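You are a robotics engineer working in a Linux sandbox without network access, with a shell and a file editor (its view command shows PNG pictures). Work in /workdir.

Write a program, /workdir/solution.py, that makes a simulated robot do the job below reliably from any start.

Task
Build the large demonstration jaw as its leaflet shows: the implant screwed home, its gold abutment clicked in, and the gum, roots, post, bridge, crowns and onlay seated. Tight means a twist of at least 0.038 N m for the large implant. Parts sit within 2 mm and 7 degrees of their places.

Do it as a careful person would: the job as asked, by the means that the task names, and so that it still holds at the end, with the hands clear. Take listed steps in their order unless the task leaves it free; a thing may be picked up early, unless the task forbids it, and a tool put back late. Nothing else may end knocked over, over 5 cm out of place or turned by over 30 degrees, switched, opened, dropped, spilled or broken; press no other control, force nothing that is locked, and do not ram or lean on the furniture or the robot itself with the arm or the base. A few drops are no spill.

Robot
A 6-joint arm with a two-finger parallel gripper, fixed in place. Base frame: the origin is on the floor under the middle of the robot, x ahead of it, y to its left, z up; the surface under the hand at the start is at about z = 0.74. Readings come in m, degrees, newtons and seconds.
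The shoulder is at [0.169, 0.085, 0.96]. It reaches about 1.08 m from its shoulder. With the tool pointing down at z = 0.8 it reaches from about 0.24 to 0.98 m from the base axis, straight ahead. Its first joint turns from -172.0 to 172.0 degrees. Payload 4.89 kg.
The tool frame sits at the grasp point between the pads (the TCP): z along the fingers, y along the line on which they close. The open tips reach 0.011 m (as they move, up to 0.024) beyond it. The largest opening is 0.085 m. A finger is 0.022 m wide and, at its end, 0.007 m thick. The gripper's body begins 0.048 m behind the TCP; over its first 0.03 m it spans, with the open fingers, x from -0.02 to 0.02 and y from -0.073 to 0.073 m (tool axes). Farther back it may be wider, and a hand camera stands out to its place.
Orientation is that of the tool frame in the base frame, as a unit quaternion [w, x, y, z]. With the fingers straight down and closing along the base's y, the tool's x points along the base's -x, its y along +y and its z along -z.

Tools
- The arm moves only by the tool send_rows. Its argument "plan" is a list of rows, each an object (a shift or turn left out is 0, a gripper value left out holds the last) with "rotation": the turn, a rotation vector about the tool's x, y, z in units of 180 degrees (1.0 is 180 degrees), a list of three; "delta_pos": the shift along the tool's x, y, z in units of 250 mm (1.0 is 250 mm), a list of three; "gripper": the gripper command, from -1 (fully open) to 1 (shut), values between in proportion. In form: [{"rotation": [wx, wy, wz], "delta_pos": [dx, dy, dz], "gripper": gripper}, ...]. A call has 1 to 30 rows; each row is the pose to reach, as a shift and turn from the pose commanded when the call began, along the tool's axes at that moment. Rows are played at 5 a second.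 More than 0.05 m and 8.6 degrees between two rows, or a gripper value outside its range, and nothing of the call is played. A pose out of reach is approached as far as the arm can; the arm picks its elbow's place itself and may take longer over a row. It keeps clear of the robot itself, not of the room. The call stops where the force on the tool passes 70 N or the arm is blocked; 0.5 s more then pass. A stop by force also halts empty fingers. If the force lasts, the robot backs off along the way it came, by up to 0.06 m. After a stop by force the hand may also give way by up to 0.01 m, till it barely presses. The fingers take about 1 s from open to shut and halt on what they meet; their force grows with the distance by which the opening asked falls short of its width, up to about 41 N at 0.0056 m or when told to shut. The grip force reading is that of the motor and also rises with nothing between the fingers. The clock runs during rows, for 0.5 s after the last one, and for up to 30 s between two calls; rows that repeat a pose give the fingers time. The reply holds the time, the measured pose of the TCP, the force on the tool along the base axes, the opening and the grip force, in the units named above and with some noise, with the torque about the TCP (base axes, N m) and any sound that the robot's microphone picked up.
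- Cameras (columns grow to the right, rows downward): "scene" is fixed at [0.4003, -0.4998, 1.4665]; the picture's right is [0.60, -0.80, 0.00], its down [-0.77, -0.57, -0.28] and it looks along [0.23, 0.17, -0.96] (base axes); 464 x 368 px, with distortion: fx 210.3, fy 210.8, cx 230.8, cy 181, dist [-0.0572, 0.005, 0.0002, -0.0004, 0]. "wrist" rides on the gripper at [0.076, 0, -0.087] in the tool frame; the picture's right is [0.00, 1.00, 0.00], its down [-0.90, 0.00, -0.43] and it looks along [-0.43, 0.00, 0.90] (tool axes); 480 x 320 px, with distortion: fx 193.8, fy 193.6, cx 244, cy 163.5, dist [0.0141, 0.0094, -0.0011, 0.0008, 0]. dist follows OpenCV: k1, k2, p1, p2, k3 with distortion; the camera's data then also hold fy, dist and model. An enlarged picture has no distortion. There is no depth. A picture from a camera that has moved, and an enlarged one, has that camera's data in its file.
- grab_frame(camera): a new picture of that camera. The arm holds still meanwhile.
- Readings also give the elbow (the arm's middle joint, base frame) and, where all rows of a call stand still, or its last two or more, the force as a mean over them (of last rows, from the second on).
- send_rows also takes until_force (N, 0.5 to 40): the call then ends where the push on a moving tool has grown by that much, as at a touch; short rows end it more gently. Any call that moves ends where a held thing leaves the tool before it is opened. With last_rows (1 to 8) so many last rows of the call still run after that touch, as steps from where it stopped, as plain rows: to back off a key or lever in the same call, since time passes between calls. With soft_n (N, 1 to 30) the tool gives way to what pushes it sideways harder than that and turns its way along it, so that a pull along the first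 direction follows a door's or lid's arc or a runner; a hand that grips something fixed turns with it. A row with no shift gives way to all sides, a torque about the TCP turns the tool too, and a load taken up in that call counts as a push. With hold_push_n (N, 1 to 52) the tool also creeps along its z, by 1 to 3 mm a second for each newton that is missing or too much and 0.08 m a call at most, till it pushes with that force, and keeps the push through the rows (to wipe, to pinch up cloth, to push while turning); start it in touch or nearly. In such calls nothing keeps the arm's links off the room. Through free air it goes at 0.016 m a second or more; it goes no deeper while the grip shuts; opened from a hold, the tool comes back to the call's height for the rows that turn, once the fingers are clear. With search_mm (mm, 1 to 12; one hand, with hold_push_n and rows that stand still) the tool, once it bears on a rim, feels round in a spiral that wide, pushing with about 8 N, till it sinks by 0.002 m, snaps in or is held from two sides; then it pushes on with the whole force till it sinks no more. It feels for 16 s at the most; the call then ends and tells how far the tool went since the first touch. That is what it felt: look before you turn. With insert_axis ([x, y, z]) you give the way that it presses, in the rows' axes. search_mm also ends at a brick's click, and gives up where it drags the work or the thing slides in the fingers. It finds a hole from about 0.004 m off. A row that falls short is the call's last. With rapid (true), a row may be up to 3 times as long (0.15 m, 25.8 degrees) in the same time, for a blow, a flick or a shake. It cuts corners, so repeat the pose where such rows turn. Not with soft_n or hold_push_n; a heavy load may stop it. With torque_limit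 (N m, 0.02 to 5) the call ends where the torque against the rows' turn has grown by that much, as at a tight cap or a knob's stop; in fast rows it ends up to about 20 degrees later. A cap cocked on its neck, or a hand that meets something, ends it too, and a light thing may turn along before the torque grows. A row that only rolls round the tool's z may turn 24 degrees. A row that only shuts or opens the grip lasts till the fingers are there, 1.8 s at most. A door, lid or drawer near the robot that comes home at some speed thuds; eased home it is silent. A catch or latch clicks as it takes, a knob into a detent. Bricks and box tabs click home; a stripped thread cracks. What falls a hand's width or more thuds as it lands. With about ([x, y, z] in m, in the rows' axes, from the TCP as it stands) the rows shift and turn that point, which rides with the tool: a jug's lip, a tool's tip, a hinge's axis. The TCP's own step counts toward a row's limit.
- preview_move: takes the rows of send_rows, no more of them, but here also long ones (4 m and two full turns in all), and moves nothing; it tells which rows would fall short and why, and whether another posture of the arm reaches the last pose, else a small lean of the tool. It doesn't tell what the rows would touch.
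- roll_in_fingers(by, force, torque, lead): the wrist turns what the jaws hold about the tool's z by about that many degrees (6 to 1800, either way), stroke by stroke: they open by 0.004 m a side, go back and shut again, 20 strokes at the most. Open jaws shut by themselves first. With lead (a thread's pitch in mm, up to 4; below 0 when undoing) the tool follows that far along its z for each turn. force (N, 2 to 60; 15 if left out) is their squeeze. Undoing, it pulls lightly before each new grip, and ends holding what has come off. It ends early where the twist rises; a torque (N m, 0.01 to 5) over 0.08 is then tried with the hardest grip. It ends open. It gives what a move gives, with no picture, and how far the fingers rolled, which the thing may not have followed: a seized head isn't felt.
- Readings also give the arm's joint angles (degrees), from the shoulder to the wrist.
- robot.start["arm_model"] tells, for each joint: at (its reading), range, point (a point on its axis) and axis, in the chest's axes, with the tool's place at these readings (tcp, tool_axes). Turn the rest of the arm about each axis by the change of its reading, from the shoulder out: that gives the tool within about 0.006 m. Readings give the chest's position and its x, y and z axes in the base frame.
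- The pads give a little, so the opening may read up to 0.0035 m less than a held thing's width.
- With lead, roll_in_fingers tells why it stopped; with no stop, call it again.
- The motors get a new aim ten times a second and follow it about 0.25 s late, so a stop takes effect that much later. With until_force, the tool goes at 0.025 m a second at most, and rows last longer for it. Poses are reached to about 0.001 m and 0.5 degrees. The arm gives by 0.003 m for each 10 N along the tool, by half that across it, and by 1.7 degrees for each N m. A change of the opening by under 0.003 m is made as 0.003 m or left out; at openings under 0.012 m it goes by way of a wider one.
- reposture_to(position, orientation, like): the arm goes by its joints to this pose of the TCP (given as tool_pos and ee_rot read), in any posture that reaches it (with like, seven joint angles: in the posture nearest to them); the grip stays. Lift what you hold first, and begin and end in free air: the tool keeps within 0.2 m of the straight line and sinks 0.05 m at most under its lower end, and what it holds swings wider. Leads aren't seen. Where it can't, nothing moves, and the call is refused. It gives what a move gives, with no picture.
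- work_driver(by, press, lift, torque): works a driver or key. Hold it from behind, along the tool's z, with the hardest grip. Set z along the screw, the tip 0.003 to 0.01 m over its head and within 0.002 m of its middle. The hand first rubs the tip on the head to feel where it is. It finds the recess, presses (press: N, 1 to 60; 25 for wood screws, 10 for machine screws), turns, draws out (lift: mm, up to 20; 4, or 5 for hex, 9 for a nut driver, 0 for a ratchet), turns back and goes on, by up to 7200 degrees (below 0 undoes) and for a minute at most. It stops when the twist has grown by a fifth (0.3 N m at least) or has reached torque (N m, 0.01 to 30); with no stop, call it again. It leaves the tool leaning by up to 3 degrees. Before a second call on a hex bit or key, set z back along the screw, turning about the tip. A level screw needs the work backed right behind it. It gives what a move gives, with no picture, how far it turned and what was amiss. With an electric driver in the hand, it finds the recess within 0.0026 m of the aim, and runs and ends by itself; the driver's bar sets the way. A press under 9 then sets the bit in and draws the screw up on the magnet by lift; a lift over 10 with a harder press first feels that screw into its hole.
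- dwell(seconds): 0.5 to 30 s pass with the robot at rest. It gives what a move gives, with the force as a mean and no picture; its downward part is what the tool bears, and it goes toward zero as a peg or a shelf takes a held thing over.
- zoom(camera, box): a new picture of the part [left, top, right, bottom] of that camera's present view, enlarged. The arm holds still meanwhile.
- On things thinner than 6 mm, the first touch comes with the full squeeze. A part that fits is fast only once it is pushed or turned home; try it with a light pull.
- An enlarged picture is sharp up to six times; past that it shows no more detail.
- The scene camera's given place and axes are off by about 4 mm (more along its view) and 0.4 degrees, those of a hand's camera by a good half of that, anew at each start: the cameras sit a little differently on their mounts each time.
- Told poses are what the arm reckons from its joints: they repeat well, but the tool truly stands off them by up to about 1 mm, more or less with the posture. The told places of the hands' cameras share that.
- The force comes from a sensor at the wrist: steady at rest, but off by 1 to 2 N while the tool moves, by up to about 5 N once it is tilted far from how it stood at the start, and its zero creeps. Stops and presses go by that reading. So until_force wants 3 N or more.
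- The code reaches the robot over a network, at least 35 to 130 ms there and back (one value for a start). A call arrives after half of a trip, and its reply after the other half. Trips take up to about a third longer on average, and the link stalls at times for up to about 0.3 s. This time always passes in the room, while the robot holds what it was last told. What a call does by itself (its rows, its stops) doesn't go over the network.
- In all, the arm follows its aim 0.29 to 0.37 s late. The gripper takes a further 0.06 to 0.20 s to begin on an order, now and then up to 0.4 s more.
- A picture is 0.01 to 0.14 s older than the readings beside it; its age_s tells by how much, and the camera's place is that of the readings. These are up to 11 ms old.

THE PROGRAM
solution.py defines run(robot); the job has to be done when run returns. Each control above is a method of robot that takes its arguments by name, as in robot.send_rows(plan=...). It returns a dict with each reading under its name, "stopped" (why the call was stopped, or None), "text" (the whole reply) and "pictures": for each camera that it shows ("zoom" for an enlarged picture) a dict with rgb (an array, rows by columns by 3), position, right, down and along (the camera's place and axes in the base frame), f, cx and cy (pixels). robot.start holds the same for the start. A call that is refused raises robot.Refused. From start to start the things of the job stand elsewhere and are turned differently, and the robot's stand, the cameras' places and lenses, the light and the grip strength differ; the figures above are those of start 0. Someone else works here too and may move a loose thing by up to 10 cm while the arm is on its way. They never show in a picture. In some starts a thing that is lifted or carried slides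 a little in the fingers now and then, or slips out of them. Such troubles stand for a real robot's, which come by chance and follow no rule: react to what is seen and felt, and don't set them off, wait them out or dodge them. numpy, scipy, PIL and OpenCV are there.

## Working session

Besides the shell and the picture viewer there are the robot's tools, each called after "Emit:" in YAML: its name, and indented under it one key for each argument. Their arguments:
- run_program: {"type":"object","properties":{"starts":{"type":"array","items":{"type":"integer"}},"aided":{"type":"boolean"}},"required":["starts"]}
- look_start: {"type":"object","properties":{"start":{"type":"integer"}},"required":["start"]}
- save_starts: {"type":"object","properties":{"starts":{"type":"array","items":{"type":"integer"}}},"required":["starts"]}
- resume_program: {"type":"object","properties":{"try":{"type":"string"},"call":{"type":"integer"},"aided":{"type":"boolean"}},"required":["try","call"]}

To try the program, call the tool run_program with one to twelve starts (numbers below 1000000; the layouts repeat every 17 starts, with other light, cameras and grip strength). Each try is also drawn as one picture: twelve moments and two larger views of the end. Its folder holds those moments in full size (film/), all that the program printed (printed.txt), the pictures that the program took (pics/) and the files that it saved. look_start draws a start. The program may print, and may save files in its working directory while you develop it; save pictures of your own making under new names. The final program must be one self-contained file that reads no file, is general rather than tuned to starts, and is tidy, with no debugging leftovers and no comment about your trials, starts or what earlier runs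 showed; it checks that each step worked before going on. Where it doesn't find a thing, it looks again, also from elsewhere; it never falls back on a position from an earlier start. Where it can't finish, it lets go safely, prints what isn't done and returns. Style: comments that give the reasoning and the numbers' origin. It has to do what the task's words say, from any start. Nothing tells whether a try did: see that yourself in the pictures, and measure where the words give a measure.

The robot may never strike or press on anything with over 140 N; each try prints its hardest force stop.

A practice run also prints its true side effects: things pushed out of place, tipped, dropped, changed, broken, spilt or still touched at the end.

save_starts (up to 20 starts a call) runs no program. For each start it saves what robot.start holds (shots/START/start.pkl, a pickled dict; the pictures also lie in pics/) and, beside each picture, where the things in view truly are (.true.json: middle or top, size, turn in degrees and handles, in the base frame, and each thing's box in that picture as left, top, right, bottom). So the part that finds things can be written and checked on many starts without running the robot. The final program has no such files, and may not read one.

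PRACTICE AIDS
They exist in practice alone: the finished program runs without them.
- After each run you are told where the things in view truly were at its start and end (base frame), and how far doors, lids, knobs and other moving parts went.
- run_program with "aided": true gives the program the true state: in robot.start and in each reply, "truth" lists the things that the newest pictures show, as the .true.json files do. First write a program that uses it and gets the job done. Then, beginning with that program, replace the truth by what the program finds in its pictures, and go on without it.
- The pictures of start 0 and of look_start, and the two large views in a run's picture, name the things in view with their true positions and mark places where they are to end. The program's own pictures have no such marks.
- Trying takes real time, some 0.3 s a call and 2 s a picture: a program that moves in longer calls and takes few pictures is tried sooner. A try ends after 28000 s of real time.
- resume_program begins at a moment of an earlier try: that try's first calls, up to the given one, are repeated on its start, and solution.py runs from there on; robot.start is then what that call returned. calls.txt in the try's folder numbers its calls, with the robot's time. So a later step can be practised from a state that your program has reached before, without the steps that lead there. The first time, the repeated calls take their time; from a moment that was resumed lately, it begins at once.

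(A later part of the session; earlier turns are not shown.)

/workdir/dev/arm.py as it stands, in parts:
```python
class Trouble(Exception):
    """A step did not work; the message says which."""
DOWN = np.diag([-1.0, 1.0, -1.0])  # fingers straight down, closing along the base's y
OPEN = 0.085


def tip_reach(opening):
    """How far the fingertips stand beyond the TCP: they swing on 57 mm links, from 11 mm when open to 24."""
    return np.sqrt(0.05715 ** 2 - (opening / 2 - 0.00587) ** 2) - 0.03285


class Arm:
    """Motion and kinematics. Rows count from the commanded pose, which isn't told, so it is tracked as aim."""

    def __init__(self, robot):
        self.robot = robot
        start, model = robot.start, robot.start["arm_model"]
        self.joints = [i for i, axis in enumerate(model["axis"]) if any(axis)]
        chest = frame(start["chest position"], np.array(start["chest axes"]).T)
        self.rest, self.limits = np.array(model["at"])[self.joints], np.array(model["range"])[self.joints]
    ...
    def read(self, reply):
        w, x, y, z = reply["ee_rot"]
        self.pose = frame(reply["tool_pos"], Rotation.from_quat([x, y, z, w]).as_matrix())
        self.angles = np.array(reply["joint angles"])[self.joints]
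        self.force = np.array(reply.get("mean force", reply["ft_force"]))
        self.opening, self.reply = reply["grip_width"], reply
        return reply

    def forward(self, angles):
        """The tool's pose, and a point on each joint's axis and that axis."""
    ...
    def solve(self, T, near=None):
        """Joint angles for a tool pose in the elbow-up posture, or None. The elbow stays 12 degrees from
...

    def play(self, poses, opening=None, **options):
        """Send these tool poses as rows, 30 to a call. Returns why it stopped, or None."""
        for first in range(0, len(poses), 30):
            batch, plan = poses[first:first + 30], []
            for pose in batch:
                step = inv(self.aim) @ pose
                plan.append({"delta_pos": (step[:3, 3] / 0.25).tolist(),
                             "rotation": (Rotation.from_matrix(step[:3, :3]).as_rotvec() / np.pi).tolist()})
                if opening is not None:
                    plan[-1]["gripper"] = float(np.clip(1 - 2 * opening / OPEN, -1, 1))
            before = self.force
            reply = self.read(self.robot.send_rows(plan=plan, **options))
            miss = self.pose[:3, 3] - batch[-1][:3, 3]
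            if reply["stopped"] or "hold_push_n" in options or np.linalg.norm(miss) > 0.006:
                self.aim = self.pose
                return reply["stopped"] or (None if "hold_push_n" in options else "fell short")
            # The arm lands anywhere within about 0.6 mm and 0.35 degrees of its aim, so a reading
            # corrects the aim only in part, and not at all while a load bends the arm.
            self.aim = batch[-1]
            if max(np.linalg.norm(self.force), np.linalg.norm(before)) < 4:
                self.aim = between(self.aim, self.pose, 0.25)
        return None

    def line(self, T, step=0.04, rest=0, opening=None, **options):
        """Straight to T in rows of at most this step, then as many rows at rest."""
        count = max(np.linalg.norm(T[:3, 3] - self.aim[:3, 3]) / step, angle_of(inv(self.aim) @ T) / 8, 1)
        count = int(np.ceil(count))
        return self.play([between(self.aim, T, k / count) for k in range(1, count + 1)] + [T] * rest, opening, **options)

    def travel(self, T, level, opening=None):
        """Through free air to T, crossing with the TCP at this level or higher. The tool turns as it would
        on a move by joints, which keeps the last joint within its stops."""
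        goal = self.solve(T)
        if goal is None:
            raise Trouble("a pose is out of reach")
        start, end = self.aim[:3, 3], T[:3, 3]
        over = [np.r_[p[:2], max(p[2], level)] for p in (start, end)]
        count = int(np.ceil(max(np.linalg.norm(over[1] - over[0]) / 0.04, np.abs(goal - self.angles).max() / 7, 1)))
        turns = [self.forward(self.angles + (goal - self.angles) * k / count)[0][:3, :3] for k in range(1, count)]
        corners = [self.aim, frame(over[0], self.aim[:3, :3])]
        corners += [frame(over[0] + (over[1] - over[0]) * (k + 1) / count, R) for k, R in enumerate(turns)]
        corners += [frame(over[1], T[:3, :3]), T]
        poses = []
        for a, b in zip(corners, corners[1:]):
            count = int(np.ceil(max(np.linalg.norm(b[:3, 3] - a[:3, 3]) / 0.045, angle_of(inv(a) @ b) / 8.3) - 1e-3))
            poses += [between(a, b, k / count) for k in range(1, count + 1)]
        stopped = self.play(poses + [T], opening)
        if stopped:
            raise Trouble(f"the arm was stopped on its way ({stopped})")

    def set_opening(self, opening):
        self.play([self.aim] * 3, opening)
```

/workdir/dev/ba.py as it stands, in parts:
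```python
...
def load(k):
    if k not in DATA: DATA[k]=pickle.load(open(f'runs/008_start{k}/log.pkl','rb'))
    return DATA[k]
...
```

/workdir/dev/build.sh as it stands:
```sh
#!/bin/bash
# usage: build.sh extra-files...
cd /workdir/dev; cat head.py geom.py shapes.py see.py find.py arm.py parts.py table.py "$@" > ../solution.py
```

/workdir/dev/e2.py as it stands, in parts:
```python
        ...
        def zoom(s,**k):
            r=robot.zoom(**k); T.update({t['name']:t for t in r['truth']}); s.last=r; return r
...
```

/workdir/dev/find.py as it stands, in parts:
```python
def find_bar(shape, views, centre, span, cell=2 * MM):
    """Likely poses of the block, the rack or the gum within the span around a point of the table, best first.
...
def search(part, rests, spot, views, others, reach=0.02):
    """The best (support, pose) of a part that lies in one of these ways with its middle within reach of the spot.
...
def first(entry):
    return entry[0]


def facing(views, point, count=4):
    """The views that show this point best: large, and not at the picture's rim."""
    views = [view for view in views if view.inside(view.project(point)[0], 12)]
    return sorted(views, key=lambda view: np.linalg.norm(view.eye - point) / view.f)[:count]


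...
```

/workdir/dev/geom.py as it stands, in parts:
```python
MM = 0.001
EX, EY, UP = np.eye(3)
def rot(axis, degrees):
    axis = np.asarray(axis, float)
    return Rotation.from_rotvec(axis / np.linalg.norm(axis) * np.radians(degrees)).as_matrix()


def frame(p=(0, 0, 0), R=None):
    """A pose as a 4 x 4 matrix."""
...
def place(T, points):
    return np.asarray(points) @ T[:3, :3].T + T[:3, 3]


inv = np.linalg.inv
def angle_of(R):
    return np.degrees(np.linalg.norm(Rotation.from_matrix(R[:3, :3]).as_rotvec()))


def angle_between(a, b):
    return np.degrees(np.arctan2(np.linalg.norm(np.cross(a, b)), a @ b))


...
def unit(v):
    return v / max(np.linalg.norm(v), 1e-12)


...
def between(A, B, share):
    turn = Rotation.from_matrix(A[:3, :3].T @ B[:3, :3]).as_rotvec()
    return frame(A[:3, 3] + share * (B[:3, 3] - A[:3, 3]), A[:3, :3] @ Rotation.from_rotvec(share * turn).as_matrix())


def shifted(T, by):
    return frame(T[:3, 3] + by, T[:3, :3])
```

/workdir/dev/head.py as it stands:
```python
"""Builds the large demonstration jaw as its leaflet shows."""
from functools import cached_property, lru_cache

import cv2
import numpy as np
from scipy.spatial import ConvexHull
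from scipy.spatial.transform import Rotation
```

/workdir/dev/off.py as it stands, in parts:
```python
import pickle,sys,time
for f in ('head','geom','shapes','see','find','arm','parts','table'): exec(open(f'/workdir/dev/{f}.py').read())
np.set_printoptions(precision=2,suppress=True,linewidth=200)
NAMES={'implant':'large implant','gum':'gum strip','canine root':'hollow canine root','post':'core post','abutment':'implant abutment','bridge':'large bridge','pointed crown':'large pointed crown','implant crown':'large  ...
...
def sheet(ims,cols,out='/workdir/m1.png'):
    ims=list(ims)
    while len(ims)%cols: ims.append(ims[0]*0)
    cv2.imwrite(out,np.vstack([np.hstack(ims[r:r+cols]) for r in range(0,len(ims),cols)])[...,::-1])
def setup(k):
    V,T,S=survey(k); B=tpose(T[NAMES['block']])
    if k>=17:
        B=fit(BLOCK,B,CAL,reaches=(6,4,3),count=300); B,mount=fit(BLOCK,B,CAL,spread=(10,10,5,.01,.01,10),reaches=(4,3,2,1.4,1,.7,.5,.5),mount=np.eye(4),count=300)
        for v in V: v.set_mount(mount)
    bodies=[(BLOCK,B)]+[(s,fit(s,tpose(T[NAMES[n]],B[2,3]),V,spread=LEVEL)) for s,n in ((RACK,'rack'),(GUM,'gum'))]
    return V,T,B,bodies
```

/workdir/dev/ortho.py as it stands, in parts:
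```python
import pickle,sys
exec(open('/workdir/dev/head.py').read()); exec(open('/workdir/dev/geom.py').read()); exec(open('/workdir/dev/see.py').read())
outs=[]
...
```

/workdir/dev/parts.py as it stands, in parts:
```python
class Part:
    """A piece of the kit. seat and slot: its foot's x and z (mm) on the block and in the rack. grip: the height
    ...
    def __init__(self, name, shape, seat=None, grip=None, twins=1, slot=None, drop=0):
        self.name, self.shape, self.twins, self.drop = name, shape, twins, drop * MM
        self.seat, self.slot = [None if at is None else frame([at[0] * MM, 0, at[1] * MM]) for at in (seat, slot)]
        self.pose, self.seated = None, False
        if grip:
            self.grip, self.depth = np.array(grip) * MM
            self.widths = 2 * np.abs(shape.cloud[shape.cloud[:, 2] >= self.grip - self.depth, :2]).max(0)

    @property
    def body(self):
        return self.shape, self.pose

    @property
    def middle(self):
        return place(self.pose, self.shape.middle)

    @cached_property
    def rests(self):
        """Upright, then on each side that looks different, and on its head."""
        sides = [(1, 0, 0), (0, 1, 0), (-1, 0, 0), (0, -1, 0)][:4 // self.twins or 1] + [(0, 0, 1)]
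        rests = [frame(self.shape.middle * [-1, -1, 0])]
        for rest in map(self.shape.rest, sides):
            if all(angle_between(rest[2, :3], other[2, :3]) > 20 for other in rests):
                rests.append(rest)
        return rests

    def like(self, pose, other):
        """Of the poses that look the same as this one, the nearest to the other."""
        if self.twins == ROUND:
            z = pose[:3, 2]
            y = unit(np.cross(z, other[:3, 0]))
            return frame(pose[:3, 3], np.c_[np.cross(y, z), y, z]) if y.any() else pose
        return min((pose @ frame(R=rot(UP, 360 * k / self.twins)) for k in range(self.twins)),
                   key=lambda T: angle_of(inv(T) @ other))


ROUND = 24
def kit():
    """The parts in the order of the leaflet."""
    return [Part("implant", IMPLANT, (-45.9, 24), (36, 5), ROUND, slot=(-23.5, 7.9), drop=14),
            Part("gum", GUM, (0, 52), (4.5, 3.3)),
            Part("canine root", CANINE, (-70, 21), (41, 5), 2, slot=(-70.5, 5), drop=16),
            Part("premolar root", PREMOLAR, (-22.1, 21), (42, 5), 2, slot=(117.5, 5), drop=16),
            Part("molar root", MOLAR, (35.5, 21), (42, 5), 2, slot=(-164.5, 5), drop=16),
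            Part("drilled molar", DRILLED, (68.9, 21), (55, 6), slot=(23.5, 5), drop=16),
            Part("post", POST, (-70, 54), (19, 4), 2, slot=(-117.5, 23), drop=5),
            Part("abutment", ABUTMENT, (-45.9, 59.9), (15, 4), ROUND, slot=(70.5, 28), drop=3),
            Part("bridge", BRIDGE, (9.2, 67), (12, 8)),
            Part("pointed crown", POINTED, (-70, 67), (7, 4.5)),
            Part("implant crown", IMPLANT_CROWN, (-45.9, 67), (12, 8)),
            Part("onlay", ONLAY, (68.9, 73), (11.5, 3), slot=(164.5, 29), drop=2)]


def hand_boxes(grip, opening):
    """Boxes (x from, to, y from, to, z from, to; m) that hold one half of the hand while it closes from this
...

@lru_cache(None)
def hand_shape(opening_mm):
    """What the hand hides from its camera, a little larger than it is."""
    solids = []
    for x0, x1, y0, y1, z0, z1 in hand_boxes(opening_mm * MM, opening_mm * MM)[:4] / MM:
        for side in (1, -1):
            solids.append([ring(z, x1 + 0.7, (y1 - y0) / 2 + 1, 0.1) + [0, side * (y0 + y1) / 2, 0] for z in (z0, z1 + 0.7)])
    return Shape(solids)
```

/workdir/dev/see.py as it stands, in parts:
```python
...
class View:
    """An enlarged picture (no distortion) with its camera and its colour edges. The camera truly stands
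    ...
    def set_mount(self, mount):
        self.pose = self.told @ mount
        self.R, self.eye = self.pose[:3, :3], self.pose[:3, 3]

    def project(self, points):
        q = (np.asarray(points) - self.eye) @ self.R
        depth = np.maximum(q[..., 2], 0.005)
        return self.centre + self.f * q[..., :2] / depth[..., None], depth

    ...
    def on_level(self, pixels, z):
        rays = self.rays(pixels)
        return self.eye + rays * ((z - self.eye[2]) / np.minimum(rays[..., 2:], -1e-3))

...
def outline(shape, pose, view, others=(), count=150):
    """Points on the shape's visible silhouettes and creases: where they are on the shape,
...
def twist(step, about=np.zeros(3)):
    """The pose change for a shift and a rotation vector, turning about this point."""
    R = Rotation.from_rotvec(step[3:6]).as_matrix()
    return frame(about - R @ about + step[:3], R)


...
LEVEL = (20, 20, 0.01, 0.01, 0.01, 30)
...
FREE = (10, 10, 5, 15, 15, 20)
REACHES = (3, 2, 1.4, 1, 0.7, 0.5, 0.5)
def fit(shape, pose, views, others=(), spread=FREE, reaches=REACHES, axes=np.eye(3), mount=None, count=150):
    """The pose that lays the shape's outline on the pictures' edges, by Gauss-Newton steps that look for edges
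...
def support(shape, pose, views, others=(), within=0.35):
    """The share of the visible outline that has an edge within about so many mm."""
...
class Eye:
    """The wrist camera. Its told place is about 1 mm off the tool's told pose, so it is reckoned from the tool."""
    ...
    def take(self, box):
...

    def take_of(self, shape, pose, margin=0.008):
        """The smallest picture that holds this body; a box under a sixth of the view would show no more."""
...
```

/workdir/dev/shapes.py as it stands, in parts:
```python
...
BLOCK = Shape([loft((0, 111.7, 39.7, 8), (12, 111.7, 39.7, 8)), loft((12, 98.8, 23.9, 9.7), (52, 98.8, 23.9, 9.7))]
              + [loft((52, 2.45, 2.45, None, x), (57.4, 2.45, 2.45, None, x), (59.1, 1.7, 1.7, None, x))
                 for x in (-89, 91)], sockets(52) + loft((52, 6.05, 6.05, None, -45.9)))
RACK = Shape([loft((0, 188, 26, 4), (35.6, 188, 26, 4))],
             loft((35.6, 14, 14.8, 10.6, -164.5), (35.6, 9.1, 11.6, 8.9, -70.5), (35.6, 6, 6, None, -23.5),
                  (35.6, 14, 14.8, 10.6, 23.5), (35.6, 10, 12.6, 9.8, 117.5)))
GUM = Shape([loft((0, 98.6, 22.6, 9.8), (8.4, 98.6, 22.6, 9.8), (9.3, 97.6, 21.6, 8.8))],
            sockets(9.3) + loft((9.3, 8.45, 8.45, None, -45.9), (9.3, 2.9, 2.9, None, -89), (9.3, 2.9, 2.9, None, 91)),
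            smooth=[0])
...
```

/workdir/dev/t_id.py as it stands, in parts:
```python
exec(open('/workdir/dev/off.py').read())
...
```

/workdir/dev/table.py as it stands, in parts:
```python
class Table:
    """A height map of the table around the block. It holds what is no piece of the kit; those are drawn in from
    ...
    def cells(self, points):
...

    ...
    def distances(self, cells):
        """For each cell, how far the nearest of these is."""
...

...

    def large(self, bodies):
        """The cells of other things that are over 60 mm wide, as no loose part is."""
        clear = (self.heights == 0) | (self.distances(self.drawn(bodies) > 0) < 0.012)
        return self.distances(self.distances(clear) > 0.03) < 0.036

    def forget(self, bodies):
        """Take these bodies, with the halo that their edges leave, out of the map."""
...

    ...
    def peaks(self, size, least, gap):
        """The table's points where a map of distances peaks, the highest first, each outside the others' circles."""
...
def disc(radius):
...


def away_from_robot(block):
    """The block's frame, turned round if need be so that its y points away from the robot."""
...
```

```bash
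cd /workdir
python3 - <<'E'
s=open('/workdir/dev/arm.py').read()
a=s.index('    def travel('); b=s.index('    def set_opening')
s=s[:a]+'''    def crossing(self, T, level):
        """Poses from over the tool to over T, at this level or higher. The tool turns as it would on a move by
        joints, which keeps the last joint within its stops, and is drawn in where it would be out of reach."""
        goal = self.solve(T)
        if goal is None:
            raise Trouble("a pose is out of reach")
        start, end = [np.r_[pose[:2, 3], max(pose[2, 3], level)] for pose in (self.aim, T)]
        count = int(np.ceil(max(np.linalg.norm(end - start) / 0.04, np.abs(goal - self.angles).max() / 7, 1)))
        poses = []
        for share in np.linspace(0, 1, count + 1):
            angles = self.angles + (goal - self.angles) * share
            R = {0: self.aim, 1: T}.get(share, self.forward(angles)[0])[:3, :3]
            pose = frame(start + (end - start) * share, R)
            drawn = (shifted(pose, -by * outward(pose[:3, 3])) for by in np.arange(0, 0.1, 0.01))
            poses.append(next((near for near in drawn if self.solve(near, angles) is not None), pose))
        return poses

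    def follow(self, corners, opening=None):
        """Through free air by these poses, in rows within the limit of 0.05 m and 8.6 degrees."""
        poses = []
        for a, b in zip([self.aim] + corners, corners):
            count = int(np.ceil(max(np.linalg.norm(b[:3, 3] - a[:3, 3]) / 0.045, angle_of(inv(a) @ b) / 8.3) - 1e-3))
            poses += [between(a, b, k / count) for k in range(1, count + 1)]
        stopped = self.play(poses + corners[-1:], opening)
        if stopped:
            raise Trouble(f"the arm was stopped on its way ({stopped})")

    def feel(self, T, force=4):
        """Slowly straight to T. Returns whether it touched something first."""
        return bool(self.line(T, step=0.004, rest=1, until_force=force))

'''+s[b:]
s=s.replace('''    def play(self''','''    def links(self, angles):
        """Points around the wrist and the end of the forearm, taken as balls of 65 mm radius. The forearm lies
        to one side along the axis of the fourth joint."""
        _, pivots, axes = self.forward(angles)
        along = unit(pivots[2] - pivots[3])
        centres = [pivots[4]] + [pivots[3] + side * axes[3] + back * along for side in (-0.1, 0, 0.1) for back in (0, 0.1)]
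        return (np.array(centres)[:, None] + 0.065 * BALL).reshape(-1, 3)

    def play(self''')
s=s.replace('''class Arm:''','''def outward(point):
    return unit(point * [1, 1, 0])


class Arm:''')
s=s.replace('OPEN = 0.085\n','OPEN = 0.085\nBALL = np.array([rot(UP, turn) @ rot(EY, slope) @ EX for turn in range(0, 360, 30) for slope in (0, 25, 50, 75)])\n')
open('/workdir/dev/arm.py','w').write(s)

s=open('/workdir/dev/parts.py').read()
s=s.replace('''            self.widths = 2 * np.abs(shape.cloud[shape.cloud[:, 2] >= self.grip - self.depth, :2]).max(0)
''','')
s=s.replace("self.pose, self.seated = None, False","self.pose, self.seated, self.not_at = None, False, []")
s=s.replace('''        return min((pose @ frame(R=rot(UP, 360 * k / self.twins)) for k in range(self.twins)),
                   key=lambda T: angle_of(inv(T) @ other))
''','''        return min(self.twins_of(pose), key=lambda T: angle_of(inv(T) @ other))

    def twins_of(self, pose):
        return [pose @ frame(R=rot(UP, 360 * k / self.twins)) for k in range(self.twins)]
''')
s=s.replace("(-70, 67), (7","(-70, 67.4), (7").replace("(-45.9, 67), (12","(-45.9, 67.4), (12").replace("slot=(164.5, 29)","slot=(164.5, 28.4)").replace("slot=(70.5, 28)","slot=(70.5, 28.4)")
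s+='''

@lru_cache(None)
def hand_cloud(grip_mm, opening_mm):
    """Points on the faces of the hand's boxes: 3 mm apart on the fingers, 8 mm on the rest."""
    points = []
    for number, box in enumerate(hand_boxes(grip_mm * MM, opening_mm * MM)):
        ends = box.reshape(3, 2)
        steps = [np.linspace(a, b, int((b - a) / (0.003 if number < 2 else 0.008)) + 2) for a, b in ends]
        grid = np.stack(np.meshgrid(*steps), -1).reshape(-1, 3)
        points.append(grid[np.isclose(grid[..., None], ends).any((1, 2))])
    return np.vstack([np.vstack(points) * [1, side, 1] for side in (1, -1)])
'''
open('/workdir/dev/parts.py','w').write(s)

s=open('/workdir/dev/table.py').read()
s=s.replace('''    def large(self''','''    def floor(self, bodies, margin=0):
        """The level of all that stands on the table, these bodies too, widened by so many cells."""
        return self.level + cv2.dilate(np.maximum(self.heights, self.drawn(bodies)), disc(margin))

    def gap(self, floor, points):
        """How far these points could sink before one meets that floor."""
        return (points[:, 2] - floor[self.cells(points)]).min()

    def large(self''')
open('/workdir/dev/table.py','w').write(s)
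E
cat > dev/bench.py <<'E'


TABLE = 0.74  # the task's rough height of the table, until a touch has measured it


class Bench:
    """What is known of the things on the table: how it is found out, and how the hand moves among them."""

    def __init__(self, robot):
        self.robot, self.arm = robot, Arm(robot)
        self.eye = Eye(robot, self.arm)
        self.parts, self.block, self.rack = kit(), Part("block", BLOCK), Part("rack", RACK)
        self.gum = self.parts[1]
        self.table = None
        self.held = self.grip = None  # the part in the hand, and its pose in the tool frame

    def bodies(self, but=None):
        """All that is known to stand on the table."""
        return [part.body for part in [self.block, self.rack] + self.parts
                if part.pose is not None and part is not but and part is not self.held]

    def move_block(self, pose):
        for part in self.parts:
            if part.seated:
                part.pose = pose @ inv(self.block.pose) @ part.pose
        self.block.pose = pose

    # Moving

    def ceiling(self):
        """The level to stay over in free air: 20 mm beside and 12 mm over everything, and everywhere over the
        tallest loose part (59 mm), since one may have been put anywhere."""
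        return np.maximum(self.table.floor(self.bodies(), 10), self.table.level + 0.06) + 0.012

    def lift_needed(self, T, ceiling, opening=None):
        """By how much the hand at T, with what it holds, lies under the ceiling."""
        if opening is None:
            opening = self.arm.opening
        points = hand_cloud(*[5 * round(opening / MM / 5)] * 2)[::3]
        if self.held:
            points = np.vstack([points, place(self.grip, self.held.shape.points)])
        return max(0.0, -self.table.gap(ceiling, place(T, points)))

    def go(self, T, opening=None):
        """To T, crossing at the lowest free level. With no map yet, that is over the leaflet (265 mm)."""
        if self.table is None:
            crossing = self.arm.crossing(T, TABLE + 0.3)
        else:
            ceiling, level = self.ceiling(), 0.0
            for _ in range(5):
                crossing = self.arm.crossing(T, level)
                lifts = [max(self.lift_needed(pose, ceiling, width) for width in (None, opening)) for pose in crossing]
                if max(lifts) < MM:
                    break
                level = max(pose[2, 3] + lift for pose, lift in zip(crossing, lifts) if lift > 0) + MM
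        # The fingers stay as they are until they have risen clear.
        if opening is not None and crossing[0][2, 3] > self.arm.aim[2, 3] + 0.01:
            self.arm.follow(crossing[:1])
        self.arm.follow(crossing + [T], opening)

    def over(self, T, opening=None):
        """The pose in free air over T, drawn in towards the robot if it is out of reach."""
        raised = shifted(T, UP * max(0.02, self.lift_needed(T, self.ceiling(), opening)))
        poses = (shifted(raised, -by * outward(T[:3, 3])) for by in np.arange(0, 0.05, 0.005))
        return next((pose for pose in poses if self.arm.solve(pose) is not None), raised)

    def rise(self):
        self.arm.follow([self.over(self.arm.aim)])

    def stand(self, point, offset, R):
        """Go to a free pose that has the point at about this offset in the tool frame, or a little farther, with
        the tool turned as near to R as the arm's reach allows. Returns whether there is one."""
        ceiling = None if self.table is None else self.ceiling()
        for lean, turn in product(range(0, 37, 6), (0, 25, -25)):
            Q = rot(np.cross(outward(point), UP), lean) @ rot(UP, turn) @ R
            T = frame(point - Q @ offset, Q)
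            lift = max(0, TABLE + 0.29 - T[2, 3]) if ceiling is None else self.lift_needed(T, ceiling, OPEN)
            T = shifted(T, UP * lift)
            angles = self.arm.solve(T)
            if angles is not None and lift < 0.1 and (ceiling is None or self.table.gap(ceiling, self.arm.links(angles)) > 0):
                self.go(T, OPEN)
                return True
        return False

    # Looking over the whole table

    def sweep(self, block):
        """Pictures from 0.39 m up, of all the table within 0.3 m of the block and on to beyond the label feeder.
        Each is of a half of the rows that the fingers leave free."""
        block, views = away_from_robot(block), []
        R = block[:3, :3] @ rot(UP, 90) @ DOWN
        width, rows = self.eye.whole.size[0], self.eye.whole.size[1] / 2
        for row, y in enumerate((-0.2, -0.04, 0.12)):
            for x in (-0.44, -0.22, 0, 0.22)[::-1 if row % 2 else 1]:
                if self.stand(place(block, [x, y, 0]), np.array([0.076, 0, 0.3]), R):
                    views += [self.eye.take([left, 6, left + width / 2, rows + 6]) for left in (4, width / 2)]
        return views

    def guesses(self):
        """Where the scene camera suggests that the block is: the best are where the rack and the gum are near."""
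        size = self.robot.start["pictures"]["scene"]["rgb"].shape
        scene = View(self.robot.zoom(camera="scene", box=[0, 0, size[1], size[0]])["pictures"]["zoom"])
        centre = scene.on_level(scene.size / 2, TABLE)
        blocks, *others = [find_bar(shape, [scene], centre, 0.8, 3 * MM) for shape in (BLOCK, RACK, GUM)]
        scored = [(score + sum(max([s for s, T in found if np.linalg.norm((T - pose)[:3, 3]) < 0.25], default=0)
                               for found in others), pose) for score, pose in blocks]
        return [pose for _, pose in sorted(scored, key=first, reverse=True) if np.linalg.norm(pose[:2, 3]) < 0.95]

    def find_block(self):
        """Returns the pictures of a sweep that showed the block."""
        tried = []
        for turn in (40, -80, None):
            for guess in self.guesses():
                if all(np.linalg.norm(guess[:3, 3] - point) > 0.2 for point in tried):
                    tried.append(guess[:3, 3])
                    views = self.sweep(guess)
                    if self.locate(self.block, views, guess[:3, 3]):
                        return views
            if turn:  # the arm may have hidden it
                self.go(frame(R=rot(UP, turn)) @ self.arm.aim)
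        raise Trouble("the block was not found")

    def locate(self, bar, views, centre):
        """Find the block, the rack or the gum in a sweep's pictures."""
        others = [body for body in self.bodies(bar) if bar is not self.block]
        scored = []
        for _, pose in find_bar(bar.shape, views, centre, 0.36):
            near = facing(views, pose[:3, 3], 6)
            pose = fit(bar.shape, pose, near, others, (10, 10, 0.01 if self.table else 8, 0.01, 0.01, 5), (6, 4) + REACHES)
            scored.append((support(bar.shape, pose, near, others, 0.8), pose))
        score, pose = max(scored, key=first, default=(0, None))
        if score < 0.25:
            return False
        if bar is self.block:
            self.move_block(pose)
        bar.pose = pose
        return True

    def calibrate(self, sweep):
        """The camera sits some mm off its told place. Views of the block from three sides and two distances show
        by how much, all but its height, which would pass for the table's: a light touch on the block gives that."""
        views, R = facing(sweep, self.block.middle), self.block.pose[:3, :3]
        for turn, side in ((0, 0.03), (90, 0.076), (90, 0), (180, 0.03)):
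            if self.stand(self.block.pose[:3, 3], np.array([side, 0, 0.14]), R @ rot(UP, turn) @ DOWN):
                views.append(self.eye.take_of(*self.block.body, 0.015))
        pose = fit(*self.block.body, views, (), (10, 10, 8, 0.01, 0.01, 10), (6, 4, 3), count=300)
        # There is no socket at x = 6 mm, under the bridge's middle tooth.
        top = frame(place(pose, [0.006, 0, 0.052 + tip_reach(0)]), self.arm.aim[:3, :3])
        self.go(shifted(top, UP * 0.03), 0)
        if not self.arm.feel(shifted(top, -UP * 0.015), 3):
            raise Trouble("the block's top was not felt")
        pose[2, 3] += self.arm.pose[2, 3] - top[2, 3]
        self.rise()
        self.block.pose, self.eye.mount = fit(BLOCK, pose, views, (), LEVEL, (6, 4) + REACHES, mount=np.eye(4), count=300)
        for view in sweep:
            view.set_mount(self.eye.mount)

    def survey(self):
        """Find everything afresh."""
        if self.table is None:
            views = self.find_block()
            self.table = Table(views, self.block.pose)
            self.table.forget([self.block.body])
            try:
                self.calibrate(views)
            except Trouble:
                self.table = None
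                raise
        else:
            views = self.sweep(self.block.pose)
            if not self.locate(self.block, views, self.block.pose[:3, 3]):
                raise Trouble("the block was not found")
        for part in self.parts:
            if not part.seated:
                part.pose = None
        for bar in (self.rack, self.gum):
            if not bar.seated:
                bar.pose = None
                self.locate(bar, views, self.block.pose[:3, 3])
        self.table = Table(views, self.block.pose)
        self.find_parts(views)
        self.table.forget(self.bodies())

    def find_parts(self, views):
        """First the likely places, then, for what is still missing, every way of lying at ever more places."""
        def missing():
            return [part for part in self.parts if part.pose is None and part is not self.gum]

        def at(spots, rests, height=0.0):
            return [(*search(part, rests(part), spot + UP * height, facing(views, spot + UP * 0.015), self.bodies()), part)
                    for spot in spots for part in missing()]

        found = []
        for part in missing():
            if part.slot is not None and self.rack.pose is not None:
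                pose = self.rack.pose @ part.slot
                near = facing(views, pose[:3, 3])
                pose = fit(part.shape, pose, near, self.bodies(), (2, 2, 1.5, 2, 2, 3))
                found.append((support(part.shape, pose, near, self.bodies(), 0.6), pose, part))
        self.assign(found, 0.5)
        # All stand upright as a rule, but the implant, which can't stand on its tip.
        found += at(self.table.spots(self.bodies()), lambda part: [part.rests[part is self.parts[0]]])
        self.assign(found, 0.45)
        if missing():
            found += at(self.table.spots(self.bodies()), lambda part: part.rests[1:] + part.leanings)
            self.assign(found, 0.45)
        for bar in (self.gum, self.rack, self.block):
            if missing() and bar.pose is not None:
                low, high = bar.shape.low, bar.shape.high
                spots = place(bar.pose, [[x, y, 0] for x in np.arange(low[0] + 0.01, high[0], 0.035) for y in (-0.018, 0.018)])
                found += at(spots, lambda part: part.rests, bar.shape.points[-1, 2])
                if bar is self.gum:
                    found += at(spots, lambda part: part.leanings)
                self.assign(found, 0.45)
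        self.assign(found, 0.3)

    def assign(self, found, least):
        """Give the parts the best of these (support, pose, part) that don't overlap. Large parts go first, since
        a small one can match a piece of a large one."""
        for score, pose, part in sorted(found, key=lambda entry: -entry[0] * entry[2].shape.radius ** 0.5):
            if score >= least and part.pose is None:
                middle = place(pose, part.shape.middle)
                others = [place(other.pose, other.shape.cloud) for other in self.parts
                          if other.pose is not None and other is not self.gum]
                if all(np.linalg.norm(points - middle, axis=-1).min() > 0.01 for points in others + part.not_at):
                    part.pose = pose

    # Looking closely

    def close_views(self, part, offsets=((0.076, 0), (0.04, 0.09), (-0.03, 0))):
        """Pictures from straight above, from its side and from its end."""
        end = part.pose[:3, 0] if abs(part.pose[2, 2]) > 0.7 else part.pose[:3, 2]
        heading = np.degrees(np.arctan2(end[1], end[0]))
        choices = [rot(UP, heading + turn) @ DOWN for turn in (0, 180)]
        R, views = min(choices, key=lambda R: angle_of(R.T @ self.arm.aim[:3, :3])), []
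        for x, y in offsets:
            if any(self.stand(part.middle, np.array([x, y, 0.06]), Q) for Q in (R, rot(UP, 180) @ R)):
                views.append(self.eye.take_of(*part.body, 0.012))
        return views

    def inspect(self, part):
        """Measure a loose part's pose from near by. Those that aren't quite the same both ways round are tried
        both ways. Returns the pictures."""
        views, others = self.close_views(part), self.bodies(part)
        poses = [part.pose]
        if part.twins == 1:
            poses.append(part.pose @ twist(np.array([0, 0, 0, 0, 0, np.pi]), part.shape.middle))
        poses = [fit(part.shape, pose, views, others, FREE, (4,) + REACHES) for pose in poses]
        score, pose = max(((support(part.shape, pose, views, others), pose) for pose in poses), key=first)
        if score < 0.35:
            part.not_at, part.pose = part.not_at[-2:] + [part.middle], None
            raise Trouble(f"the {part.name} is not where it was thought to be")
        part.pose = part.like(pose, part.pose) if part.twins == ROUND else pose
        return views
E
cat > dev/plan.py <<'E'


class Grasp(NamedTuple):
    tool: np.ndarray  # the tool's pose in the part's frame
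    width: float  # of the part between the pads
    opening: float  # of the fingers on their way down


def grasps(part, pose, level):
    """Ways to take hold of a part at this pose, the best first. The pads close along a level line on two opposite
    sides, and the tool may lean about that line."""
    axis, middle = pose[:3, 2], part.shape.middle
    standing, hold = abs(axis[2]) > 0.95, place(pose, [middle[0], middle[1], part.grip])
    if standing:
        turns = (0, 180, 90, 270) + ((30, 210, 150, 330, 60, 240, 120, 300) if part.twins == ROUND else ())
        lines = [(rot(axis, turn) @ pose[:3, 1], hold) for turn in turns]
    else:
        across = unit(np.cross(axis, UP))
        lines = [(across, hold), (-across, hold)]
        if abs(axis[2]) < 0.15:  # end to end, where there is no room at its sides
            lines += [(np.cross(across, side * UP), place(pose, middle)) for side in (1, -1)]
    cloud = place(pose, part.shape.cloud)
    for lean, (y, hold), less in product((0, 12, -12, 24, -24, 35, -35, 45, -45, 55, -55), lines, (0, 0.003)):
        z = rot(y, lean) @ (-axis if axis[2] > 0.95 else -UP)
        z = unit(z - y * (y @ z))
        R = np.c_[np.cross(y, z), y, z]
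        # The pads' lowest corner goes this far under the hold, but stays 2 mm over the table. The hold then lies
        # in the middle of the level line across the pad, whose half width is 11 mm.
        sin, cos = abs(R[2, 0]) + 1e-9, -R[2, 2]
        depth = min((part.depth if standing else 0.006) * cos + 0.011 * sin, hold[2] - level - 0.002) - less
        if depth < 0.0022:
            continue
        aside = max(0.0, 0.011 - depth / (2 * sin))
        tips = hold + R @ [aside * np.sign(R[2, 0]), 0, (depth - (0.011 - aside) * sin) / cos]
        local = (cloud - tips) @ R
        gripped = local[(np.abs(local[:, 0]) < 0.011) & (local[:, 2] < 0), 1]
        centre, width = (gripped.max() + gripped.min()) / 2, np.ptp(gripped)
        passed = 2 * np.abs(local[(np.abs(local[:, 0]) < 0.014) & (local[:, 2] < 0.002), 1] - centre).max()
        tool = inv(pose) @ frame(tips + R @ [0, centre, -tip_reach(width)], R)
        for spare in (0.013, 0.007):
            if passed + spare < OPEN:
                yield Grasp(tool, width, passed + spare)


class Planner:
    """Chooses the next move of a part. A part goes into the jaw only with the tool upright and closing across the
    jaw, where the fingers pass its neighbours. If it can't be taken so, it is first stood in the rack or put
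    on a free spot of the table."""

    def __init__(self, bench, part, margin):
        self.arm, self.table, self.part, self.rack = bench.arm, bench.table, part, bench.rack.pose
        self.block = bench.block.pose
        self.floor = self.table.floor(bench.bodies(part), margin)
        room = self.table.distances((self.floor > self.table.level + MM) | ~self.table.top)
        spots = self.table.peaks(np.minimum(room, 0.07 + room / 100), np.hypot(*part.shape.high[:2]) + 0.02, 0)
        spots = [spot for spot in spots if 0.4 < np.linalg.norm(spot[:2]) < 0.85]
        self.spots = sorted(spots, key=lambda spot: np.linalg.norm(spot - self.block[:3, 3]))[:4]

    def rise_needed(self, pose, grasp):
        """How far over this pose the part must stay for the hand to keep 1.2 mm clear; infinite out of reach."""
        T = pose @ grasp.tool
        if abs(T[2, 1]) > 0.32 or T[2, 2] > -0.55:
            return np.inf
        hand = hand_cloud(round(grasp.width / MM), round(grasp.opening / MM))
        rise = 0.0012 - self.table.gap(self.floor, place(T, hand))
        if rise > 0.02:
            return np.inf
        angles = self.arm.solve(shifted(T, UP * 0.06))
        if angles is None or self.table.gap(self.floor, self.arm.links(angles)) < 0.07:
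            return np.inf
        return max(rise, 0.0)

    def seat_for(self, grasp):
        """The seat, turned as this grasp needs it, or None."""
        for seat in self.part.twins_of(self.block @ self.part.seat):
            T = seat @ grasp.tool
            if T[2, 2] < -0.999 and abs(T[:3, 1] @ self.block[:3, 1]) > 0.999:
                if self.arm.solve(shifted(T, UP * 0.06)) is not None:
                    return seat
        return None

    def stations(self, moves):
        """Where the part may be put down, and from how high, with so many moves to go."""
        part, slots = self.part, []
        if moves == 2 and part.slot is not None and self.rack is not None:
            slot = self.rack @ part.slot
            if self.floor[self.table.cells(slot[:3, 3])] < self.rack[2, 3] + RACK.high[2] + 0.002:
                slots = [(pose, part.drop) for pose in part.twins_of(slot)]
        rests = part.rests[1:] if moves > 2 else [] if slots else part.rests[:1]
        return slots + [(frame(spot, self.block[:3, :3] @ rot(UP, heading)) @ rest, 0.001)
                        for spot in self.spots for rest in rests for heading in (0, 180, 90, 270, 45, 135, 225, 315)]

    def move(self, pose, moves):
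        """The first (grasp, target, rise) of a way to the seat in so many moves, or None."""
        stations, dead = self.stations(moves) if moves > 1 else [], set()
        for grasp in grasps(self.part, pose, self.table.level):
            if moves == 1:
                seat = self.seat_for(grasp)
                if seat is not None and self.rise_needed(pose, grasp) == 0:
                    return grasp, seat, 0.0
            elif self.rise_needed(pose, grasp) == 0:
                for number, (station, drop) in enumerate(stations):
                    rise = np.inf if number in dead else self.rise_needed(station, grasp)
                    if rise <= drop:
                        if self.move(station, moves - 1):
                            return grasp, station, rise
                        dead.add(number)
        return None


def next_move(bench, part, aside=False):
    """Few moves are better than many, but a margin (in cells of 2 mm) is better than none. Also returns whether
    the target is the seat."""
    for moves, margin in ((1, 2), (1, 1), (2, 2), (2, 1), (1, 0), (3, 2), (2, 0), (3, 0)):
        move = not (aside and moves == 1) and Planner(bench, part, margin).move(part.pose, moves)
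        if move:
            return *move, moves == 1
    return None
E
python3 - <<'E'
s=open('/workdir/dev/parts.py').read()
s=s.replace('''    def like(self''','''    @cached_property
    def leanings(self):
        """Lying with one end up on something low, such as the gum."""
        poses = [frame(R=rot(np.cross(rest[:3, 2], UP), pitch)) @ rest
                 for rest in self.rests if abs(rest[2, 2]) < 0.3 for pitch in (-14, 14, 24)]
        return [shifted(pose, -np.r_[place(pose, self.shape.middle)[:2], place(pose, self.shape.points)[:, 2].min()])
                for pose in poses if self.shape.high[2] > 0.04]

    def like(self''')
open('/workdir/dev/parts.py','w').write(s)
s=open('/workdir/dev/head.py').read()
s=s.replace("lru_cache\n","lru_cache\nfrom itertools import product\nfrom typing import NamedTuple\n")
open('/workdir/dev/head.py','w').write(s)
E
sed -i "s/'parts','table')/'parts','table','bench','plan')/" dev/off.py; sed -i 's/table.py "\$@"/table.py bench.py plan.py job.py "$@"/' dev/build.sh
cat > dev/t_plan.py <<'E'
exec(open('/workdir/dev/off.py').read())
def bench(k):
    class R: start=pickle.load(open(f'/workdir/shots/{k%17}/start.pkl','rb'))
    b=Bench(R); V,T,B,bodies=setup(k); b.table=Table(V,B); t0=time.time()
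    ok=[b.locate(bar,V,B[:3,3]) for bar in (b.block,b.rack,b.gum)]
    b.find_parts(V); b.table.forget(b.bodies())
    out=[]
    for p in [b.block,b.rack]+b.parts:
        t=T.get(NAMES.get(p.name,p.name))
        if p.pose is None: out.append(p.name+' MISSING')
        elif t:
            d=np.linalg.norm((p.middle-t['centre'])[:2])*1000
            if d>6: out.append(p.name+' off %.0f'%d)
    print('start',k,'%.0fs'%(time.time()-t0),out)
    return b,T
if __name__=='__main__':
  for k in map(int,sys.argv[1:]):
    b,T=bench(k); pickle.dump({p.name:p.pose for p in [b.block,b.rack]+b.parts},open(f'/tmp/poses{k}.pkl','wb'))
    for p in b.parts:
        if p.pose is None: continue
        s=''; t0=time.time()
        for i in range(4):
            m=next_move(b,p)
            if not m: s+=' NOPLAN'; break
            g,target,rise,final=m; A,Z=p.pose@g.tool,target@g.tool
            s+=' [lean %.0f>%.0f w%.0f o%.0f r%.0f %s]'%(angle_between(A[:3,2],-UP),angle_between(Z[:3,2],-UP),g.width*1000,g.opening*1000,rise*1000,'seat' if final else np.round(place(inv(b.block.pose),target[:3,3])*1000))
            p.pose=target
            if final: break
        if i or 'NOPL' in s or time.time()-t0>2: print('   ',p.name,s,'%.1fs'%(time.time()-t0))
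E
export OMP_NUM_THREADS=1 OPENBLAS_NUM_THREADS=1; (timeout 550 python3 dev/t_plan.py 17 18 19 20 > /tmp/a.txt 2>&1 &  timeout 550 python3 dev/t_plan.py 21 22 23 24 25 > /tmp/b.txt 2>&1; wait); cat /tmp/a.txt /tmp/b.txt
```

```text
start 17 33s []
    implant  [lean 0>0 w15 o28 r0 [  -6. -143.    5.]] [lean 35>50 w15 o28 r8 [ -47. -104.    8.]] [lean 0>0 w15 o28 r0 seat] 1.2s
    premolar root  [lean 35>35 w17 o30 r0 [  94. -102.    5.]] [lean 0>0 w22 o35 r0 seat] 0.3s
    molar root  [lean 24>24 w25 o38 r0 [-188. -106.    5.]] [lean 0>0 w26 o39 r0 seat] 0.1s
    implant crown  [lean 12>12 w27 o40 r0 [-161.  -29.    0.]] [lean 0>0 w27 o40 r0 seat] 0.3s
    onlay  NOPLAN 2.1s
start 18 33s []
    implant  [lean 35>50 w15 o28 r8 [  18. -104.    8.]] [lean 0>0 w15 o28 r0 seat] 0.2s
    post  [lean 12>12 w12 o25 r0 [-75. -96.  23.]] [lean 0>0 w12 o27 r0 seat] 0.1s
start 19 62s ['implant off 209', 'premolar root off 315']
    implant  NOPLAN 0.4s
    premolar root  NOPLAN 0.3s
    molar root  [lean 12>12 w26 o39 r0 [-190. -103.    5.]] [lean 0>0 w26 o39 r0 seat] 0.2s
    drilled molar  [lean 12>12 w33 o46 r0 [ -2. -90.   5.]] [lean 0>0 w33 o46 r0 seat] 0.2s
    post  [lean 12>12 w12 o25 r0 [-143.  -99.   23.]] [lean 0>0 w12 o26 r0 seat] 0.1s
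    pointed crown  [lean 0>0 w22 o35 r0 [  7. 100.  -0.]] [lean 0>0 w25 o38 r0 seat] 0.1s
    implant crown  [lean 24>24 w22 o35 r0 [100. 109.  -0.]] [lean 0>0 w27 o40 r0 seat] 0.1s
    onlay  [lean 13>12 w32 o45 r0 [139. -81.  28.]] [lean 0>0 w32 o46 r0 seat] 0.1s
start 20 33s []
    implant  [lean 35>50 w15 o28 r8 [ -15. -119.    8.]] [lean 0>0 w15 o28 r0 seat] 0.2s
    implant crown  [lean 0>0 w22 o35 r0 [ -5. 131.   0.]] [lean 0>0 w27 o40 r0 seat] 0.1s
    onlay  NOPLAN 1.6s
start 21 30s ['abutment off 148']
    implant  [lean 0>0 w15 o28 r0 [   6. -167.    5.]] [lean 35>50 w15 o28 r8 [   7. -127.    8.]] [lean 0>0 w15 o28 r0 seat] 1.4s
    premolar root  [lean 12>12 w22 o35 r0 [ 148. -123.    5.]] [lean 0>0 w22 o35 r0 seat] 0.1s
    pointed crown  [lean 12>12 w22 o35 r0 [-11. 122.  -0.]] [lean 0>0 w25 o38 r0 seat] 0.1s
    onlay  NOPLAN 1.7s
start 22 60s []
    implant  [lean 0>0 w15 o28 r0 [-126.  -62.    5.]] [lean 35>50 w15 o28 r8 [   1. -119.    8.]] [lean 0>0 w15 o28 r0 seat] 0.9s
    canine root  [lean 1>0 w15 o28 r0 [ -45. -123.    5.]] [lean 0>0 w20 o33 r0 seat] 0.1s
    onlay  NOPLAN 1.0s
start 23 106s []
    implant  [lean 0>1 w15 o28 r0 [-196.   18.    5.]] [lean 35>50 w15 o28 r8 [ -21. -123.    8.]] [lean 0>0 w15 o28 r0 seat] 0.9s
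    pointed crown  [lean 12>12 w22 o35 r0 [-55.  85.  -0.]] [lean 0>0 w25 o38 r0 seat] 0.1s
    implant crown  [lean 12>12 w22 o35 r0 [-131.   75.   -0.]] [lean 0>0 w27 o40 r0 seat] 0.3s
    onlay  [lean 14>12 w32 o45 r0 [ 166. -100.   28.]] [lean 0>0 w32 o46 r0 seat] 0.1s
start 24 52s []
    implant  [lean 35>50 w15 o28 r8 [ 14. -91.   8.]] [lean 0>0 w15 o28 r0 seat] 0.3s
    pointed crown  [lean 12>12 w25 o38 r0 [-15.  87.  -0.]] [lean 0>0 w25 o38 r0 seat] 0.2s
    onlay  [lean 14>12 w32 o46 r0 [ 201. -100.   28.]] [lean 0>0 w32 o46 r0 seat] 0.1s
start 25 71s []
    implant  [lean 0>0 w44 o57 r0 [ 174. -173.    5.]] [lean 35>50 w15 o28 r8 [ -57. -120.    8.]] [lean 0>0 w15 o28 r0 seat] 2.3s
    canine root  [lean 12>12 w20 o33 r0 [-104. -118.    5.]] [lean 0>0 w20 o33 r0 seat] 0.1s
    implant crown  [lean 24>24 w27 o40 r0 [-154.   53.    0.]] [lean 0>0 w27 o40 r0 seat] 0.4s
    onlay  NOPLAN 1.9s
```

```bash
cd /workdir; python3 - <<'E'
s=open('/workdir/dev/off.py').read()
s=s.replace("""B=fit(BLOCK,B,CAL,reaches=(6,4,3),count=300); B,mount=fit(BLOCK,B,CAL,spread=(10,10,5,.01,.01,10),reaches=(4,3,2,1.4,1,.7,.5,.5),mount=np.eye(4),count=300)""",
"""W=facing(V,B[:3,3]+UP*.03)+CAL; B=fit(BLOCK,B,W,(),(10,10,8,.01,.01,10),(6,4,3),count=300); B[2,3]=.7405; B,mount=fit(BLOCK,B,W,(),LEVEL,(6,4)+REACHES,mount=np.eye(4),count=300)
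        print('  cal',(B[:2,3]-T[NAMES['block']]['centre'][:2])*1000,mount[:3,3]*1000,'%.2f'%angle_of(mount),['%.2f'%support(BLOCK,B,[v]) for v in W])""")
s+='''
def overlay(shape,pose,v,others=(),size=110,out=220):
    c=v.project(place(pose,shape.middle))[0]; k=out/size
    im=cv2.warpAffine(np.uint8(np.clip(v.rgb*1.4,0,255)),np.array([[k,0,out/2-k*c[0]],[0,k,out/2-k*c[1]]]),(out,out),flags=cv2.INTER_CUBIC)
    for u in outline(shape,pose,v,others,70)[1]: cv2.circle(im,tuple((((u-c)*k+out/2)*8).astype(int)),7,(0,255,255),-1,cv2.LINE_AA,3)
    return im
'''
open('/workdir/dev/off.py','w').write(s)
E
cat > /tmp/t3.py <<'E'
exec(open('/workdir/dev/off.py').read())
K={p.name:p for p in kit()}; ims=[]
for k,n in ((17,'implant'),(24,'implant'),(19,'implant'),(19,'premolar root'),(21,'abutment'),(23,'molar root'),(18,'post'),(23,'abutment')):
    V,T,B,bodies=setup(k); p=K[n]; t=T[NAMES.get(n,n)]; s=np.r_[t['centre'][:2],B[2,3]]; W=facing(V,s+UP*.015)
    if n in('abutment','post'): pose=fit(p.shape,bodies[1][1]@p.slot,W,bodies,(2,2,1.5,2,2,3)); sc=support(p.shape,pose,W,bodies,.6)
    else: sc,pose=search(p,[p.rests[n=='implant']]+(p.leanings if k==19 and n=='implant' else []),s,W,bodies)
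    print(k,n,'%.2f'%sc,(place(pose,p.shape.middle)-t['centre'])*1000,pose[:3,2],['%.2f'%support(p.shape,pose,[v],bodies,.6) for v in W])
    ims+=[overlay(p.shape,pose,v,bodies,80) for v in W]+[np.zeros((220,220,3),np.uint8)]*(4-len(W))
sheet(ims,8)
E
python3 /tmp/t3.py
```

```text
  cal [0.33 0.34] [ 0.12  0.63 -3.5 ] 0.24 ['0.73', '0.69', '0.79', '0.82', '0.80', '0.67', '0.82']
17 implant 0.55 [ 0.7  -0.49 -0.15] [-0.7   0.71  0.08] ['0.59', '0.52', '0.53', '0.56']
  cal [-0.19 -0.06] [-0.45 -1.32 -3.75] 0.22 ['0.53', '0.61', '0.66', '0.65', '0.62', '0.60', '0.69']
24 implant 0.43 [0.13 0.07 0.6 ] [-0.75 -0.66  0.08] ['0.39', '0.46', '0.45', '0.41']
  cal [ 0.67 -0.42] [ 1.96 -1.82  2.84] 0.24 ['0.65', '0.72', '0.71', '0.79', '0.76', '0.69', '0.78']
19 implant 0.32 [  8.75 -14.31  -5.18] [ 0.74 -0.67  0.08] ['0.45', '0.25', '0.25', '0.34']
  cal [ 0.67 -0.42] [ 1.96 -1.82  2.84] 0.24 ['0.65', '0.72', '0.71', '0.79', '0.76', '0.69', '0.78']
19 premolar root 0.63 [ 0.87 -0.49  1.2 ] [-0.  0.  1.] ['0.61', '0.58', '0.72']
  cal [0.23 0.2 ] [-0.62  1.91 -1.22] 0.27 ['0.70', '0.74', '0.74', '0.82', '0.78', '0.65', '0.83']
21 abutment 0.48 [0.05 0.33 0.47] [-0.01  0.01  1.  ] ['0.44', '0.42', '0.58']
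  cal [-0.1   0.36] [1.16 0.4  0.54] 0.20 ['0.60', '0.55', '0.64', '0.63', '0.62', '0.48', '0.66']
23 molar root 0.40 [0.01 0.4  1.03] [0. 0. 1.] ['0.39', '0.44', '0.37', '0.39']
  cal [ 0.77 -0.85] [-2.76 -0.49 -2.71] 0.26 ['0.71', '0.75', '0.78', '0.85', '0.80', '0.64', '0.86']
18 post 0.80 [ 0.79 -0.21  0.01] [-0. -0.  1.] ['0.76', '0.76', '0.84', '0.81']
  cal [-0.1   0.36] [1.16 0.4  0.54] 0.20 ['0.60', '0.55', '0.64', '0.63', '0.62', '0.48', '0.66']
23 abutment 0.45 [0.28 0.3  0.64] [0.01 0.   1.  ] ['0.63', '0.43', '0.40', '0.34']
```

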